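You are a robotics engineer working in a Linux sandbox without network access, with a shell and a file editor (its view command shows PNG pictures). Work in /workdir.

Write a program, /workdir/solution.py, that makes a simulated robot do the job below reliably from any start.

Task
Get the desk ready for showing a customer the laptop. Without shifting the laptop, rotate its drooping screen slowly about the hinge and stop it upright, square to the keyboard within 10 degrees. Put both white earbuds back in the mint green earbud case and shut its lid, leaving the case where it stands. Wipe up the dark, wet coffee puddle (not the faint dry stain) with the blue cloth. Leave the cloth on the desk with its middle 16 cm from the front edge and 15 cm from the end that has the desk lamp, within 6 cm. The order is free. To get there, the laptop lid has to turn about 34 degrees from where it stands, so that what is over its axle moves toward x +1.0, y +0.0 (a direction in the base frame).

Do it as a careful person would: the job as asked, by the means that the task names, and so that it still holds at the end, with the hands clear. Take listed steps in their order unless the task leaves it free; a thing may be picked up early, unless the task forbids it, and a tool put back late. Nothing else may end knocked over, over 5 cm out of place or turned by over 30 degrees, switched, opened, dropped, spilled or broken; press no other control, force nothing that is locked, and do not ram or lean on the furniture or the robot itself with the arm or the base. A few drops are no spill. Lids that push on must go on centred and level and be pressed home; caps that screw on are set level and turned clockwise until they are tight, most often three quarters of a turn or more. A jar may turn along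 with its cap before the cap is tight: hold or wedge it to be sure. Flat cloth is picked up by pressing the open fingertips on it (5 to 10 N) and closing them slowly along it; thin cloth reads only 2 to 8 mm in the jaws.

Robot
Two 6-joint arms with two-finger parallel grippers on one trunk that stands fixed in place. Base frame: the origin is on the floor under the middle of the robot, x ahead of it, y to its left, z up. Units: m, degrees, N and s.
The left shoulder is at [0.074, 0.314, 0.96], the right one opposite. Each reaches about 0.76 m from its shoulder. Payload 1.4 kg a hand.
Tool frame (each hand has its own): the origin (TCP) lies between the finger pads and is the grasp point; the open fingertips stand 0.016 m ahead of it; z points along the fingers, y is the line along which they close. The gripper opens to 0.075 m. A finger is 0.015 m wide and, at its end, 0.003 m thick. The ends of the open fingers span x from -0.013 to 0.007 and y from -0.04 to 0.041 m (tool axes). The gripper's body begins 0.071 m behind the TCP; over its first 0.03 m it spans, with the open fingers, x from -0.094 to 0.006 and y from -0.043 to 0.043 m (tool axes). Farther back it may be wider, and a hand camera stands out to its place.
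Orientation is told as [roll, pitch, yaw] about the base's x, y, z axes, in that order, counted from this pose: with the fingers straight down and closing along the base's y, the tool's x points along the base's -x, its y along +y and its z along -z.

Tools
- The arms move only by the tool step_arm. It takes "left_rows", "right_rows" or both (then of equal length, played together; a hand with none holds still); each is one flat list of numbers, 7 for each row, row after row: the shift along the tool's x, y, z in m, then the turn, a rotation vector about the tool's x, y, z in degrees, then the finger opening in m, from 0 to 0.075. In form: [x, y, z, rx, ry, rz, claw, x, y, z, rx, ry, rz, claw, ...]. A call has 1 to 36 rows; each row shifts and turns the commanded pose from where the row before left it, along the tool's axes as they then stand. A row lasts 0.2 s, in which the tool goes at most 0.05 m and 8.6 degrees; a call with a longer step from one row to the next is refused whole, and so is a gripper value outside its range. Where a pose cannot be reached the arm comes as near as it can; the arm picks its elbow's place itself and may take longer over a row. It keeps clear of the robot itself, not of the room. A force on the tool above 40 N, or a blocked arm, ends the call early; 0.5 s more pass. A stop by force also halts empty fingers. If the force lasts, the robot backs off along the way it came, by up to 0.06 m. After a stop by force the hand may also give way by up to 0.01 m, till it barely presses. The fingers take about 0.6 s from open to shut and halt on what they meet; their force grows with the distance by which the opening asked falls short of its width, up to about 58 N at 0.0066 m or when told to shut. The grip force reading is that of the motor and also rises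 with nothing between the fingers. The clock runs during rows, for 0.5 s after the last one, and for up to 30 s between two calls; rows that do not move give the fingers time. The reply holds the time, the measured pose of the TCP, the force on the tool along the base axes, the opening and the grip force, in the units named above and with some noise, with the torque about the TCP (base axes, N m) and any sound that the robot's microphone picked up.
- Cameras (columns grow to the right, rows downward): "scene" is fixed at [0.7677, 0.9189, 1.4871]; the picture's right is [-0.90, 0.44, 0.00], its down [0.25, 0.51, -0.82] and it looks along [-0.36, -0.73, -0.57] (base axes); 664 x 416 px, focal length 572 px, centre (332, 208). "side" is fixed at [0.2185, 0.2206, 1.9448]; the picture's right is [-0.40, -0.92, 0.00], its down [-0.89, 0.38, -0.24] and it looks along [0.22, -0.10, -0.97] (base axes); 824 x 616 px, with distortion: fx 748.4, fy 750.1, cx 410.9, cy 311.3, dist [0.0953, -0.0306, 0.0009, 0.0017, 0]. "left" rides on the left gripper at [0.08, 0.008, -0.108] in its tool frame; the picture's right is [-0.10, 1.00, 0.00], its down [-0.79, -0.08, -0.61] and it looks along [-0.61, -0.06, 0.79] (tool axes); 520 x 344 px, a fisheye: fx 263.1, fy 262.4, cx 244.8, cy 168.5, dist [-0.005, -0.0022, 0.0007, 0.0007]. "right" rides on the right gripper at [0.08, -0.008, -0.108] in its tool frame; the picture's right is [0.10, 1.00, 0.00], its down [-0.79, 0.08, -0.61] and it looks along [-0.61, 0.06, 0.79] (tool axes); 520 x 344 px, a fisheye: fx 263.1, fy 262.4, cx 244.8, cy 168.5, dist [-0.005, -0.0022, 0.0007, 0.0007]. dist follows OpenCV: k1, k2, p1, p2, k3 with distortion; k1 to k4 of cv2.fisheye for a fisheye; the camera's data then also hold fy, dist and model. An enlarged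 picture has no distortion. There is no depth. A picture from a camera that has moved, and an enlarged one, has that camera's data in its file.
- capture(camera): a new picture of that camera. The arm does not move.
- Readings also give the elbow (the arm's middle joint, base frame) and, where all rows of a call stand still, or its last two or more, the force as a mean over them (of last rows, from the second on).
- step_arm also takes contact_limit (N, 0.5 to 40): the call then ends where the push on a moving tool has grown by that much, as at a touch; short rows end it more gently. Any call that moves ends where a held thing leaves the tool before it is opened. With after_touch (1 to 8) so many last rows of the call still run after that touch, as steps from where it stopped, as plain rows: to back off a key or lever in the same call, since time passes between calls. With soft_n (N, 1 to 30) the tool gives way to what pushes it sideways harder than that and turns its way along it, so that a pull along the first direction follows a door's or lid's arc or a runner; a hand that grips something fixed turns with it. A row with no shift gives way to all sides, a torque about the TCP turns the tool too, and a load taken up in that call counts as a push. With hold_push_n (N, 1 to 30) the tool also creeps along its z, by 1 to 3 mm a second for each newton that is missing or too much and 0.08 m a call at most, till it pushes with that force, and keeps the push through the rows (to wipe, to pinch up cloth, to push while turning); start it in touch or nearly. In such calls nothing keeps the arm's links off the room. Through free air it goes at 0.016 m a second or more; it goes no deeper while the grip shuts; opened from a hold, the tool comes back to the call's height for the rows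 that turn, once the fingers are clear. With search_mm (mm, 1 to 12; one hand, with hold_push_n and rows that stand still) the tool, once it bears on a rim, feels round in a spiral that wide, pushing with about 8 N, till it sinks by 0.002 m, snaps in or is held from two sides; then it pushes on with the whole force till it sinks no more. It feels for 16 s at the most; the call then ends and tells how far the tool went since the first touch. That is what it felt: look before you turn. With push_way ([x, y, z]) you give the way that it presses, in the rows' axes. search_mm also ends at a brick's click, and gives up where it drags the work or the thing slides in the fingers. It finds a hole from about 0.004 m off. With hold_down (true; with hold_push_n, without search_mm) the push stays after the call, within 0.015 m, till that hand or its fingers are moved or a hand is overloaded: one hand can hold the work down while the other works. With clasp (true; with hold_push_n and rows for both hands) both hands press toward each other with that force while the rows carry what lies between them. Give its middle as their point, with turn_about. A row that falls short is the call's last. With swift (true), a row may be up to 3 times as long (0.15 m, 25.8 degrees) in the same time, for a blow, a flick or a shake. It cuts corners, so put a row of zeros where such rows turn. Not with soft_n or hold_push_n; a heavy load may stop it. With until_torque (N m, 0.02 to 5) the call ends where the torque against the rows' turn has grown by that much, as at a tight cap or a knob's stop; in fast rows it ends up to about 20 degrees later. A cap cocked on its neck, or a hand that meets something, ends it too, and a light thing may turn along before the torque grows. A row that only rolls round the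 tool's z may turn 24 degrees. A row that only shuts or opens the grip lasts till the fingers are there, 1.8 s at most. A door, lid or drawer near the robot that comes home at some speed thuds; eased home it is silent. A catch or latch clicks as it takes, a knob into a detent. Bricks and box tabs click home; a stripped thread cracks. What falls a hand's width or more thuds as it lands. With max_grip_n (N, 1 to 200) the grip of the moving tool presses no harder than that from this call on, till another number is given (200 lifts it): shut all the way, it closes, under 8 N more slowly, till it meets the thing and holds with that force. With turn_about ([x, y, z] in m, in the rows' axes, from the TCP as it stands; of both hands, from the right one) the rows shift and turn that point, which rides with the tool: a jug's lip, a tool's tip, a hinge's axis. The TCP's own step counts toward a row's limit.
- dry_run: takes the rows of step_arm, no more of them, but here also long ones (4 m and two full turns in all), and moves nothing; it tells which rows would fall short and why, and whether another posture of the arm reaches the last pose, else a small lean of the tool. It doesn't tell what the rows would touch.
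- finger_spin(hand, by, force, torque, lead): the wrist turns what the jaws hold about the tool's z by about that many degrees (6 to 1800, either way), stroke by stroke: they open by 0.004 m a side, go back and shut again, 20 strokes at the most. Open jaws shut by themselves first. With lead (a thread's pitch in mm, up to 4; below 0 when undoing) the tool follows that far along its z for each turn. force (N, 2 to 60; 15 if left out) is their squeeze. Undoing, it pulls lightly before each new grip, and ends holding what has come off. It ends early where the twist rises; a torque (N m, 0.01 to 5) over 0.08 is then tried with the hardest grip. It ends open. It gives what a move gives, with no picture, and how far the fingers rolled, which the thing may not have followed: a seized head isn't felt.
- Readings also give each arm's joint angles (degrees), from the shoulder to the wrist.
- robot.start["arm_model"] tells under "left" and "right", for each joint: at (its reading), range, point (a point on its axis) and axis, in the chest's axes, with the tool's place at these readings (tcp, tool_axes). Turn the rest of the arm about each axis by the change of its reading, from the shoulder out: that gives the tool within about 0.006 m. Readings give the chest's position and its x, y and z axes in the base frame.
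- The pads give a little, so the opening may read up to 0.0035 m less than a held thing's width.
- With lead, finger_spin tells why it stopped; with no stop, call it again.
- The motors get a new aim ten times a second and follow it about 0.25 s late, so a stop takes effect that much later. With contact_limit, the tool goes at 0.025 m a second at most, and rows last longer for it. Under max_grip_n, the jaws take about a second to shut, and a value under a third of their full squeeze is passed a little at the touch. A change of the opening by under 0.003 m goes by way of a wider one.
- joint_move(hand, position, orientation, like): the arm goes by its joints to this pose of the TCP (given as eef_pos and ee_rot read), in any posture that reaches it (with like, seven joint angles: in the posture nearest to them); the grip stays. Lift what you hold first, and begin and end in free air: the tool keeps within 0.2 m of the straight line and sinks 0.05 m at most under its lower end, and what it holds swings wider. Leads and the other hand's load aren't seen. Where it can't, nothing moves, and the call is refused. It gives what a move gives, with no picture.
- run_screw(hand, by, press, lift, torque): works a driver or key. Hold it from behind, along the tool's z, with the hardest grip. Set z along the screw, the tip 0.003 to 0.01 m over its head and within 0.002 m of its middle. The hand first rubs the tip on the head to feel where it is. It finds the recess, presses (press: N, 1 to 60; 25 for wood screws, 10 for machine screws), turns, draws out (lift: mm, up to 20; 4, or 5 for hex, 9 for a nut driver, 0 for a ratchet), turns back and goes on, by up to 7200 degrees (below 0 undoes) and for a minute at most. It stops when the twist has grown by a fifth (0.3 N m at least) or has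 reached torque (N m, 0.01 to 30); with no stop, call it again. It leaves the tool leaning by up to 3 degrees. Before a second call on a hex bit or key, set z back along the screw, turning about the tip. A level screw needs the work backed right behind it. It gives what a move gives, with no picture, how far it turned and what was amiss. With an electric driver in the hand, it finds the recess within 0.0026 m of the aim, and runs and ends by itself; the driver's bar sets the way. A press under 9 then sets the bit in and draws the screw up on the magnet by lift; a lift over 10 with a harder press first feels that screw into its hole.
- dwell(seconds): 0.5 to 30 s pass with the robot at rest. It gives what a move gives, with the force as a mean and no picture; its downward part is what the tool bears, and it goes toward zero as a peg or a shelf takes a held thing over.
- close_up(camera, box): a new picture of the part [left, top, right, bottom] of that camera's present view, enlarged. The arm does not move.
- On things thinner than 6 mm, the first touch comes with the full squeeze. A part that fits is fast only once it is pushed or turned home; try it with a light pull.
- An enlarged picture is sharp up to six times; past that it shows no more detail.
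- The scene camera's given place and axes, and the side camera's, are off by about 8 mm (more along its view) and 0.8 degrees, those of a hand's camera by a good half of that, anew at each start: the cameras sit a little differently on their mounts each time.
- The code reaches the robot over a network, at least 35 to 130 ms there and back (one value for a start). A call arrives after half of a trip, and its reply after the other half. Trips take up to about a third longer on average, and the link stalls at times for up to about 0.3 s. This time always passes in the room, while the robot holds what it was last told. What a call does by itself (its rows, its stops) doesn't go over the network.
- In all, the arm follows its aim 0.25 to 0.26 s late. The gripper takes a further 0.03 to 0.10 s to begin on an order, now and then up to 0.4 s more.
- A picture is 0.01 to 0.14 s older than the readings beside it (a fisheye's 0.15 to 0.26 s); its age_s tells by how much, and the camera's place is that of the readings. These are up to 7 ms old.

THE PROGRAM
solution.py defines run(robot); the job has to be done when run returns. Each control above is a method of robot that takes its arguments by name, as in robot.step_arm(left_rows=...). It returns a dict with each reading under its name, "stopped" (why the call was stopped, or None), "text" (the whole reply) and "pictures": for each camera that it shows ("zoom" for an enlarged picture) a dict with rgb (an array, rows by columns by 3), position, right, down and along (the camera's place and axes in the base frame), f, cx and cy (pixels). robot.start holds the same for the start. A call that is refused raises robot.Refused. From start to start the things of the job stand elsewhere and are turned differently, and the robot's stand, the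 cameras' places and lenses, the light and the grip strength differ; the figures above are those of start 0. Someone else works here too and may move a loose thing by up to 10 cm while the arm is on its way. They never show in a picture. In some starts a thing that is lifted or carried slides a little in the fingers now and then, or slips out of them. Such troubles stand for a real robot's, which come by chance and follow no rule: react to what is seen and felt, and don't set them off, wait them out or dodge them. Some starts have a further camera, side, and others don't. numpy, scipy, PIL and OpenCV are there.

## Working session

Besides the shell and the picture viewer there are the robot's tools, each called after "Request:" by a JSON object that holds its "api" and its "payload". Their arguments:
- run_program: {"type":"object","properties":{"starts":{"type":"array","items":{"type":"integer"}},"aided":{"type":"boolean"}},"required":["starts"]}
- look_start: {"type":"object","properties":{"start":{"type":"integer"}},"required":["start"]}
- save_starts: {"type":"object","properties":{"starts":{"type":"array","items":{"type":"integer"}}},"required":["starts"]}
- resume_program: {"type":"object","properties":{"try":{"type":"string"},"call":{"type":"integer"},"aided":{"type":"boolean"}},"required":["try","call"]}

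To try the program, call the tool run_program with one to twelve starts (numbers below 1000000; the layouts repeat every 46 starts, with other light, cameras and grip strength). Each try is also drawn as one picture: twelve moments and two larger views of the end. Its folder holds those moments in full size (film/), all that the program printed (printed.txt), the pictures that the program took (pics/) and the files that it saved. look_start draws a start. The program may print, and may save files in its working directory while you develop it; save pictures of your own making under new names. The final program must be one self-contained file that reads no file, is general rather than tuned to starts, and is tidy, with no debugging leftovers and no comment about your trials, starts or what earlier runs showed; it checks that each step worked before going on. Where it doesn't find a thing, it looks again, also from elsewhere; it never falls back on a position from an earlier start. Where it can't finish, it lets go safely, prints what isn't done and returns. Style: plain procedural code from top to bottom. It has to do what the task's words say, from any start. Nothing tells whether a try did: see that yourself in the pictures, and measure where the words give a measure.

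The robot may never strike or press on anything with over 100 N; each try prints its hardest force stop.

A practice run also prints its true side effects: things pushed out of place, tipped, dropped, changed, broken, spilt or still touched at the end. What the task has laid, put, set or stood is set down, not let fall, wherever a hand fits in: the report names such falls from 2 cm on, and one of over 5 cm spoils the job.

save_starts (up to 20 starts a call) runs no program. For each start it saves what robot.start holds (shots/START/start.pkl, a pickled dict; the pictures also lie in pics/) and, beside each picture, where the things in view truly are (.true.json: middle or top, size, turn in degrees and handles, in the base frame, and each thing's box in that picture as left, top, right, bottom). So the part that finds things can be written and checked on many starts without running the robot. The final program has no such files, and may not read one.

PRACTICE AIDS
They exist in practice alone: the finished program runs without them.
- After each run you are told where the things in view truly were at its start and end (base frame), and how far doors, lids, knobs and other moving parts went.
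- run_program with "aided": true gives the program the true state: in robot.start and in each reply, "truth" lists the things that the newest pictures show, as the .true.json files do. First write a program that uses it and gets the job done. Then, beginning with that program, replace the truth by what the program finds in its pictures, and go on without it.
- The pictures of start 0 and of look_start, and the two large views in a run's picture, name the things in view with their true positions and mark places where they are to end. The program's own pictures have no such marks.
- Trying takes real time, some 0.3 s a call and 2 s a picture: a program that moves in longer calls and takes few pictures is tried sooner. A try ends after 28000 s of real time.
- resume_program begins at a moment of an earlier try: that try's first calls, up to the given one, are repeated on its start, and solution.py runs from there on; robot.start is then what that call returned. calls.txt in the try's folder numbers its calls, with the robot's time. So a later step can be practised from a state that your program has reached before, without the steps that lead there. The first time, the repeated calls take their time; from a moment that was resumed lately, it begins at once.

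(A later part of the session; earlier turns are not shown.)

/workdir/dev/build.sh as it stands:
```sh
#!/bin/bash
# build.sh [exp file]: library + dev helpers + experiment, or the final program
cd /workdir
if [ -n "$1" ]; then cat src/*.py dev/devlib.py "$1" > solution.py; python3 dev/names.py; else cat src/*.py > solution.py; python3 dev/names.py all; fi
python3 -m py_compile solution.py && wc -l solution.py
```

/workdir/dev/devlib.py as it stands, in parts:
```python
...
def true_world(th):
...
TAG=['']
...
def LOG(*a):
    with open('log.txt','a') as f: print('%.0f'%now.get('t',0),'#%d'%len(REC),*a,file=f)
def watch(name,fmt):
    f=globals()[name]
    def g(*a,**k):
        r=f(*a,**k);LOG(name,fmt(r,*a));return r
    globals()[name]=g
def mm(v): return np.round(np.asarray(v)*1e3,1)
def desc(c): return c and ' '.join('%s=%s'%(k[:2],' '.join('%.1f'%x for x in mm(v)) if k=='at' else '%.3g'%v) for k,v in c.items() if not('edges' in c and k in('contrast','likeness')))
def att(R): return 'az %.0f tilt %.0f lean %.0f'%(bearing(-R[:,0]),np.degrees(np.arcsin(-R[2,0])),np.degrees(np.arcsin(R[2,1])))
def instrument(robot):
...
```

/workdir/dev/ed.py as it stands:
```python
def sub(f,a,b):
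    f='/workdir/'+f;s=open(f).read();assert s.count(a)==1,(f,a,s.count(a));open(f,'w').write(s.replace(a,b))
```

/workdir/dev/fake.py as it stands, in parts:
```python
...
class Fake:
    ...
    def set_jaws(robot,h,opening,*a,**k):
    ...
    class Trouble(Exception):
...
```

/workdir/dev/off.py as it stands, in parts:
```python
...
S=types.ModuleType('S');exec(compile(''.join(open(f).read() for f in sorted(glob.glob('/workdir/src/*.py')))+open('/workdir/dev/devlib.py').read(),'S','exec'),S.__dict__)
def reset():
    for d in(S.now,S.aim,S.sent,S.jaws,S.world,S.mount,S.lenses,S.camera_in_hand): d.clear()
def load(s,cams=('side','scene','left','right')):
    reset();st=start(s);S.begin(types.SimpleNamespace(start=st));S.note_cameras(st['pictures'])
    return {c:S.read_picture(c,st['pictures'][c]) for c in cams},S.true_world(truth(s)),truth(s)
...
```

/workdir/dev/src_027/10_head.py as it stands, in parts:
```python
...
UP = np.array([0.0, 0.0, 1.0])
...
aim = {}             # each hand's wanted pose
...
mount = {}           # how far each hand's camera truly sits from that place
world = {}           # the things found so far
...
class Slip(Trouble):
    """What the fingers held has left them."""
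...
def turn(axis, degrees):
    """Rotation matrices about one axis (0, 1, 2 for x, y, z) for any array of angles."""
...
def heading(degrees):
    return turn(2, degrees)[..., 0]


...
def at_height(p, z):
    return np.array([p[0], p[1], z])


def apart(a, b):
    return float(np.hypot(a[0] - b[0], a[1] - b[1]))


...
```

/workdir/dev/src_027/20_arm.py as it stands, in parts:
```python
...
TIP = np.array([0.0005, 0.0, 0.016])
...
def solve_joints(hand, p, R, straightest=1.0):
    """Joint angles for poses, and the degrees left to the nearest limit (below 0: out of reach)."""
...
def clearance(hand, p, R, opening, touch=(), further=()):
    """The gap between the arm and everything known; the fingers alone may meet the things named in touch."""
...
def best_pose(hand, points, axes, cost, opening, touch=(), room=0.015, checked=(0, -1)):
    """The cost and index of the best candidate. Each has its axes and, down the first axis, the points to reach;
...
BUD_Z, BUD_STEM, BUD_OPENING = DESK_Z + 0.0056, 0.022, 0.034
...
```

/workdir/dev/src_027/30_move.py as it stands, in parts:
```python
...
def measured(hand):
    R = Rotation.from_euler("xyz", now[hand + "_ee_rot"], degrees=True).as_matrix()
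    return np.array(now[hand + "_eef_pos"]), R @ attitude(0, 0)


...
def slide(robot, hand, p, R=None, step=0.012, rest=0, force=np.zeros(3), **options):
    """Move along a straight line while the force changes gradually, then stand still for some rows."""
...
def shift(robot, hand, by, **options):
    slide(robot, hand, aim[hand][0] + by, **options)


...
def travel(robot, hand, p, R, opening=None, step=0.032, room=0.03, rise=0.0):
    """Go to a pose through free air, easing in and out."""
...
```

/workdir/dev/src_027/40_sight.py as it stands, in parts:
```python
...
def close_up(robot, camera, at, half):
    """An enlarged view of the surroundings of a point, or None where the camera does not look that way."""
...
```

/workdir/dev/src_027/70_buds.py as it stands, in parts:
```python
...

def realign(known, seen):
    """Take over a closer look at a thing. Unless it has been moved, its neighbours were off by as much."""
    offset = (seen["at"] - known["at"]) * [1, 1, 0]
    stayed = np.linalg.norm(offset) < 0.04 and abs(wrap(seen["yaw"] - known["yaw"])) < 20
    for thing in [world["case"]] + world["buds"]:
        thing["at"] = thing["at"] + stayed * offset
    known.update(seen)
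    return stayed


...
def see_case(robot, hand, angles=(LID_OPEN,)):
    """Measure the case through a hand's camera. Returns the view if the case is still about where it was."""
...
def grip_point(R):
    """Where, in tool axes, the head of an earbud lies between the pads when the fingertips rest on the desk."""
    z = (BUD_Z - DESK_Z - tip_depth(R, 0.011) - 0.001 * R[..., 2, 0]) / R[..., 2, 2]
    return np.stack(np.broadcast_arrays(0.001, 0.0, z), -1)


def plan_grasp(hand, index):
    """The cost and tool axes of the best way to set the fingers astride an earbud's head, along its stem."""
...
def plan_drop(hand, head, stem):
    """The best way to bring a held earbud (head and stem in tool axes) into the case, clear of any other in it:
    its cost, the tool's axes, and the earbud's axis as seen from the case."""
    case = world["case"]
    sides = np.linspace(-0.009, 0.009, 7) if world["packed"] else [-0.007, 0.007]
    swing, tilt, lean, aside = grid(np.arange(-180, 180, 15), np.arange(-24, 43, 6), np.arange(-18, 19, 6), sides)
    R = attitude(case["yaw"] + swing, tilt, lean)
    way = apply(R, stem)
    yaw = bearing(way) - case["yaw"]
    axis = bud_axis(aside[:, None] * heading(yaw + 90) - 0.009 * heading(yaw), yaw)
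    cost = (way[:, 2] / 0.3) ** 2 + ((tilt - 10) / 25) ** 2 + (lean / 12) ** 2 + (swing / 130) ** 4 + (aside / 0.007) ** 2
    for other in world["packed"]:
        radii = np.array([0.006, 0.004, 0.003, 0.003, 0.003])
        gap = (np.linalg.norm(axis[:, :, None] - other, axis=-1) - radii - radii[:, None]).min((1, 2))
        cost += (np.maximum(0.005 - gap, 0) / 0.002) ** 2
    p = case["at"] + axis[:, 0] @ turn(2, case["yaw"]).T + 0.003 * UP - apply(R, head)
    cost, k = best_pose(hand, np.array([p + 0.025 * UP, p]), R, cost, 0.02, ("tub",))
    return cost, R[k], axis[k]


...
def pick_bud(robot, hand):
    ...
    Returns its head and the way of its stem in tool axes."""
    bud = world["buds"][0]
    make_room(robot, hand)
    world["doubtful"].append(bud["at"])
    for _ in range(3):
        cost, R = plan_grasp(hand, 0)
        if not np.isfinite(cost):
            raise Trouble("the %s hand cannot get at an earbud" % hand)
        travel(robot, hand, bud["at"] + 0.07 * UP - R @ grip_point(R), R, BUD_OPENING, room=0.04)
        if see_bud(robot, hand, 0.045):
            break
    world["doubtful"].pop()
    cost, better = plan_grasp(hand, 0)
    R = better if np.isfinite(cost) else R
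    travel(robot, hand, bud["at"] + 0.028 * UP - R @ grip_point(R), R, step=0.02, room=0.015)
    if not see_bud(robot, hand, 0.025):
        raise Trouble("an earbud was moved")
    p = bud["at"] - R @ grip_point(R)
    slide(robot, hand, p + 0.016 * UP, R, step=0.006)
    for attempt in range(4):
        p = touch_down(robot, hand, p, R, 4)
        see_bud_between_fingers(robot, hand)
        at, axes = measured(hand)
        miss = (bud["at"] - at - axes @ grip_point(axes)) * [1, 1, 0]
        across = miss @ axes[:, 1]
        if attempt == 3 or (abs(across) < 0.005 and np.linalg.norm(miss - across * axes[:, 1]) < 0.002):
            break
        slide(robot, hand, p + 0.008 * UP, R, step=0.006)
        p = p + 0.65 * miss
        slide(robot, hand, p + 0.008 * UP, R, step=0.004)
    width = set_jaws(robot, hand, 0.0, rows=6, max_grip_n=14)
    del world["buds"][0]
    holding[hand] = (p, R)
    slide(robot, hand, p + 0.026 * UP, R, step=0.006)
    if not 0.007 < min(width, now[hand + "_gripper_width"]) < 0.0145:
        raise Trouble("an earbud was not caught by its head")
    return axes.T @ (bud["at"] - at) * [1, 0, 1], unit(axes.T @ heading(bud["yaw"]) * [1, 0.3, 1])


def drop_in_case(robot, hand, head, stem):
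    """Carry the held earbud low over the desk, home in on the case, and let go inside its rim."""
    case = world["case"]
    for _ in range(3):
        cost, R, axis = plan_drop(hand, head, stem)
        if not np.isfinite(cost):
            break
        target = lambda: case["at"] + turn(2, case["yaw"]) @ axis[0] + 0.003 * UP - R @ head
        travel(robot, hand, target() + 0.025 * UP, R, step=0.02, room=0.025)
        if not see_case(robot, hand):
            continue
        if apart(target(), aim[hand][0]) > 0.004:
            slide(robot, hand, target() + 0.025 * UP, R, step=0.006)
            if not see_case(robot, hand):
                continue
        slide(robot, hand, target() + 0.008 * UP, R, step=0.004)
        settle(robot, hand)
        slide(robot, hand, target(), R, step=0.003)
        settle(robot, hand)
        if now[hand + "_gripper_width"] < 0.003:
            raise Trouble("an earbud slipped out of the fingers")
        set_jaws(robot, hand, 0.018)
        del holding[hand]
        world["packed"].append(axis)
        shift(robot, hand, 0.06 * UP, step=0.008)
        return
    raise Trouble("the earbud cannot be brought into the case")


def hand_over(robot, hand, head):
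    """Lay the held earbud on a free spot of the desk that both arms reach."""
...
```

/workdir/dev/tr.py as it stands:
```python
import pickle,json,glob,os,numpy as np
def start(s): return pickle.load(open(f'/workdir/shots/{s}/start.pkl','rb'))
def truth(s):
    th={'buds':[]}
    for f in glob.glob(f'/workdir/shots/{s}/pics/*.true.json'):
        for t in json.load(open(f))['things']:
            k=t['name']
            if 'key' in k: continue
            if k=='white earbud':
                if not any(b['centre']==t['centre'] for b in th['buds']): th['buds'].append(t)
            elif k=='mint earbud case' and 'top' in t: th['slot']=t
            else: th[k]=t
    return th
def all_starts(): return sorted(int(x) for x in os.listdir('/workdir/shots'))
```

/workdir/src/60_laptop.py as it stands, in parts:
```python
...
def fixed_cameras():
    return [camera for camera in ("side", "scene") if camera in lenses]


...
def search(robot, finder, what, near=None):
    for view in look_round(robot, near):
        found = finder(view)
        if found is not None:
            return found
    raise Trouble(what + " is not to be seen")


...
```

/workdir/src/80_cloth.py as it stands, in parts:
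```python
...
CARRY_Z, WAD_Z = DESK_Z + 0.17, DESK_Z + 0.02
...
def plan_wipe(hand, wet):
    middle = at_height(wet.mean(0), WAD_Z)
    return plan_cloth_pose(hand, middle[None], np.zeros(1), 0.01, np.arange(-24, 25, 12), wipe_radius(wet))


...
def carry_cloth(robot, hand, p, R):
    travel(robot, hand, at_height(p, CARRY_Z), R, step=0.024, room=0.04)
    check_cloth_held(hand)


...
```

```bash
cd /workdir/dev && cat > t29.py <<'E'
from off import *
import re
res=[]
for d in sorted(glob.glob('/workdir/runs/02[3-8]_*')):
    try: L=open(d+'/log.txt').read().split('\n')
    except: continue
    for i,l in enumerate(L):
        m=re.search(r'#(\d+) see_case \w+ \w at=(\S+) (\S+) (\S+) ya=(\S+)',l)
        if m and i and ('pick_bud' in L[i-1] or 'settle shut_lid' in L[i+1]):
            w=pickle.load(open(d+'/rec%03d.pkl'%int(m[1]),'rb'))['world']['case'];o=(np.array([float(m[k]) for k in(2,3,4)])-1e3*w['at'])@S.turn(2,w['yaw'])
            res.append((round(np.hypot(*o[:2])),d[14:],'drop' if 'pick_bud' in L[i-1] else 'lid',o.round().tolist()))
for r in sorted(res)[::-1][:22]: print(r)
print(len(res))
E
python3 t29.py
```

```text
(27, '027_start145', 'drop', [-27.0, -2.0, -3.0])
(23, '026_start99', 'drop', [-23.0, -0.0, 5.0])
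(22, '028_start191', 'drop', [-21.0, 7.0, 6.0])
(21, '024_start53', 'drop', [-21.0, 3.0, 4.0])
(21, '024_start53', 'drop', [-21.0, 3.0, 2.0])
(20, '028_start191', 'drop', [-19.0, 6.0, 3.0])
(20, '027_start145', 'drop', [-20.0, 4.0, 1.0])
(18, '028_start153', 'drop', [-13.0, -12.0, 6.0])
(18, '027_start107', 'lid', [-18.0, -1.0, -3.0])
(18, '027_start107', 'lid', [-18.0, -2.0, -12.0])
(18, '026_start99', 'drop', [-17.0, 2.0, 3.0])
(17, '028_start153', 'lid', [-17.0, -1.0, -11.0])
(17, '027_start64', 'drop', [14.0, 9.0, -3.0])
(17, '027_start107', 'drop', [-15.0, -8.0, -2.0])
(17, '026_start61', 'lid', [-17.0, -0.0, -4.0])
(17, '026_start61', 'lid', [-17.0, -1.0, -12.0])
(17, '023_start86', 'drop', [5.0, 16.0, 1.0])
(16, '028_start153', 'lid', [-16.0, 1.0, -4.0])
(16, '026_start99', 'lid', [10.0, -13.0, 8.0])
(15, '028_start153', 'drop', [-15.0, -3.0, 3.0])
(15, '028_start126', 'drop', [5.0, -15.0, 19.0])
(15, '027_start145', 'lid', [7.0, -13.0, 8.0])
102
```

```bash
cd /workdir/dev && python3 - <<'E'
from ed import sub
sub('src/70_buds.py','''    cost, k = best_pose(hand, np.array([p + 0.025 * UP, p]), R, cost, 0.02, ("tub",))
''','''    cost, k = best_pose(hand, np.array([p + 0.025 * UP, p + turn(2, case["yaw"]) @ BEFORE_LID, p]), R, cost, 0.02, ("tub",))
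''')
sub('src/70_buds.py','''        travel(robot, hand, target() + 0.025 * UP, R, step=0.02, room=0.025)
        if not see_case(robot, hand):
            continue
        if apart(target(), aim[hand][0]) > 0.004:
            slide(robot, hand, target() + 0.025 * UP, R, step=0.006)
            if not see_case(robot, hand):
                continue
''','''        travel(robot, hand, target() + turn(2, case["yaw"]) @ BEFORE_LID, R, step=0.02, room=0.03)
        if not see_case(robot, hand):
            continue
        slide(robot, hand, target() + 0.025 * UP, R, step=0.006)
        if not see_case(robot, hand):
            continue
''')
sub('src/70_buds.py','''def realign(''','''BEFORE_LID = np.array([-0.018, 0.0, 0.028])  # in the case's axes: where a first look is safe from the open lid


def realign(''')
sub('src/70_buds.py','''    del world["buds"][0]
''','''    at, axes = measured(hand)
    del world["buds"][0]
''')
E
cat > e_d.py <<'E'
real_run=run
def once(name,before=None,after=None):
    f=globals()[name];done=[]
    def g(*a,**k):
        first=not done;done.append(1)
        if first and before: LOG('INJECT',name);before(*a)
        r=f(*a,**k)
        if first and after: LOG('INJECT after',name);r=after(r,*a)
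        return r
    globals()[name]=g
def lose(robot,hand,opening):
    set_jaws(robot,hand,opening);set_jaws(robot,hand,0.0,rows=6);raise Slip('injected')
def run(robot):
    h=int(robot.start["pictures"]["scene"]["rgb"].sum());rng=np.random.default_rng(h)
    if h%2: del robot.start["pictures"]["side"];LOG('NO SIDE')
    robot=instrument(robot)
    watch('get_ready',lambda r,*a:'%s %s %s'%(desc(world['desk']),mm(mount['left']),mm(mount['right'])))
    watch('lay_cloth',lambda r,ro,h:'%s %s tip %s'%(h,att(aim[h][1]),mm((aim[h][0]+aim[h][1]@TIP-world['desk']['at'])@turn(2,world['desk']['yaw']))[:2]))
    watch('drag_cloth',lambda r,ro,h,st,e:'%s %s %s %d'%(h,att(aim[h][1]),mm(st),e))
    watch('wipe',lambda r,ro,h,*a:'%s %s'%(h,att(aim[h][1])))
    watch('hand_over',lambda r,ro,h,*a:'%s %s %s'%(h,att(aim[h][1]),mm(aim[h][0])))
    way=lambda lo,hi:rng.uniform(lo,hi)*heading(world['desk']['yaw']+180+rng.uniform(-110,110))
    def move(thing,d): LOG('  by',mm(d));thing['at']=thing['at']+d
    once('look_into_case',before=lambda r:move(world['case'],way(.05,.1)))
    once('pack_bud',before=lambda r:move(world['buds'][0],way(.03,.1)))
    def cloth(*a): d=way(.05,.1);LOG('  by',mm(d));world['cloth']=world['cloth']+d
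    once('use_cloth',before=cloth)
    def drop(robot,hand,head,stem):
        if h//2%2: hand_over(robot,hand,head);raise Trouble('injected relay')
        shift(robot,hand,0.02*UP);lose(robot,hand,0.03)
    once('drop_in_case',before=drop)
    def dropc(robot,hand,wet,turns):
        _,p,R=plan_wipe(hand,wet)
        if h//4%2: carry_cloth(robot,hand,p,R)
        else: slide(robot,hand,at_height(0.7*aim[hand][0]+0.3*p,CARRY_Z))
        lose(robot,hand,0.05)
    once('wipe',before=dropc)
    real_run(robot)
    TAG[0]='end'
    c=fixed_cameras()[0]
    if 'case' in world: close_up(robot,c,world['case']['at'],0.06)
    if 'puddle' in world: close_up(robot,c,world['puddle'].mean(0),0.12)
E
python3 fake.py 0 5 7 15 18 27 34 42 | cut -c1-200; cd ..; dev/build.sh dev/e_d.py
```

```text
0 end 3 t 313 cpu 12 gap 10 slide/drop_in_case l lid-fing slack -1.0 travel/pick_bud DRAG r az -69 tilt -0 lean 45 off 30 len 80 cost 1.4
5 end 40 t 306 cpu 5 gap 12 slide/drop_in_case r desk-fing slack -1.0 travel/overlook DRAG r az -73 tilt -0 lean 45 off 20 len 60 cost 1.3
7 end 31 t 287 cpu 6 gap 2 travel/look_at_laptop l shoulder-body slack 2.9 travel/park
15 end 21 t 276 cpu 6 gap 2 travel/look_at_laptop l shoulder-body slack 3.7 travel/park
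18 end 27 t 309 cpu 12 gap 11 slide/drop_in_case l desk-fing slack -0.8 travel/pick_bud DRAG r az 100 tilt 10 lean -54 off 35 len 100 cost 3.3
27 end 18 t 319 cpu 19 gap 7 slide/drop_in_case l lid-fing slack -0.9 travel/pick_bud DRAG l az 67 tilt 10 lean -44 off 35 len 90 cost 1.7
34 end 20 t 308 cpu 9 gap 10 slide/drop_in_case l desk-fing slack -0.4 travel/pick_bud DRAG r az 96 tilt 10 lean -49 off 25 len 80 cost 1.7
42 end 21 t 297 cpu 8 gap -0 travel/pick_bud r plate-body slack 3.7 travel/park
undefined: []
1911 solution.py
```

```bash
cd /workdir/dev && python3 - <<'E'
from off import *
for n in range(46):
    reset();S.world.update(S.true_world(truth(n)));S.world['laptop']['angle']=90
    for i,bud in enumerate(S.world['buds']):
        res=[]
        for hand in S.HANDS:
            c,R=S.plan_grasp(hand,i)
            if np.isfinite(c):
                p=bud['at']-R@S.grip_point(R);P=p+np.array([0,.028,.05,.07])[:,None]*S.UP
                res.append((c,hand,S.att(R),S.mm(S.clearance(hand,P,np.array([R]*4),.034,('desk',i))).round(),S.solve_joints(hand,P,np.array([R]*4))[1].round(1)))
        c=min(res,key=lambda r:r[0])
        if c[3].min()<12 or c[4].min()<1: print(n,i,'%.1f'%c[0],*c[1:])
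E
```

```text
0 1 4.8 left az -74 tilt 36 lean 10 [22. 33. 48. 65.] [ 5.3  3.6  1.4 -1.2]
12 1 0.6 left az -16 tilt 24 lean 0 [ 45.  71.  92. 112.] [ 7.7  5.3  2.5 -0.6]
27 1 0.7 left az -119 tilt -0 lean 6 [39. 39. 39. 39.] [ 8.3  5.8  3.  -0.2]
30 1 0.2 left az 41 tilt 18 lean 0 [46. 58. 58. 58.] [ 8.7  5.9  2.9 -0.4]
36 1 0.2 left az 94 tilt 6 lean 0 [28. 28. 28. 28.] [ 7.6  4.9  2.  -1.4]
40 0 7.7 left az 21 tilt 12 lean 0 [ 9. 24. 45. 64.] [42.8 38.3 34.5 30.8]
41 1 0.7 left az 57 tilt 18 lean -6 [46. 52. 52. 52.] [ 8.3  5.6  2.6 -0.7]
42 0 11.8 right az 84 tilt -18 lean 11 [ 8.  8. 10. 17.] [34.2 35.1 36.4 31.3]
43 0 0.4 right az -4 tilt 18 lean 0 [28. 41. 55. 61.] [ 7.4  4.7  1.7 -1.6]
43 1 1.5 right az 15 tilt 30 lean 5 [22. 38. 52. 69.] [7.8 5.7 3.2 0.4]
45 1 2.2 left az -112 tilt 18 lean 11 [33. 33. 33. 33.] [ 7.4  4.8  1.9 -1.4]
```

```bash
cd /workdir/dev && python3 - <<'E'
from ed import sub
sub('src/70_buds.py','''        travel(robot, hand, bud["at"] + 0.07 * UP - R @ grip_point(R), R, BUD_OPENING, room=0.04)
''','''        hovers = bud["at"] - R @ grip_point(R) + np.array([[0.07], [0.055], [0.04], [0.03]]) * UP
        travel(robot, hand, hovers[np.argmax(solve_joints(hand, hovers, R)[1] > 0)], R, BUD_OPENING, room=0.04)
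''')
E
python3 fake.py 0 43 | cut -c1-200; cd ..; dev/build.sh dev/e_d.py
```

```text
0 end 3 t 313 cpu 14 gap 10 slide/drop_in_case l lid-fing slack -0.8 travel/pick_bud DRAG r az -69 tilt -0 lean 45 off 30 len 80 cost 1.4
43 end 3 t 291 cpu 6 gap 12 slide/drop_in_case r desk-fing slack 0.4 travel/pick_bud DRAG r az -69 tilt -0 lean 45 off 30 len 80 cost 1.4
undefined: []
1912 solution.py
```

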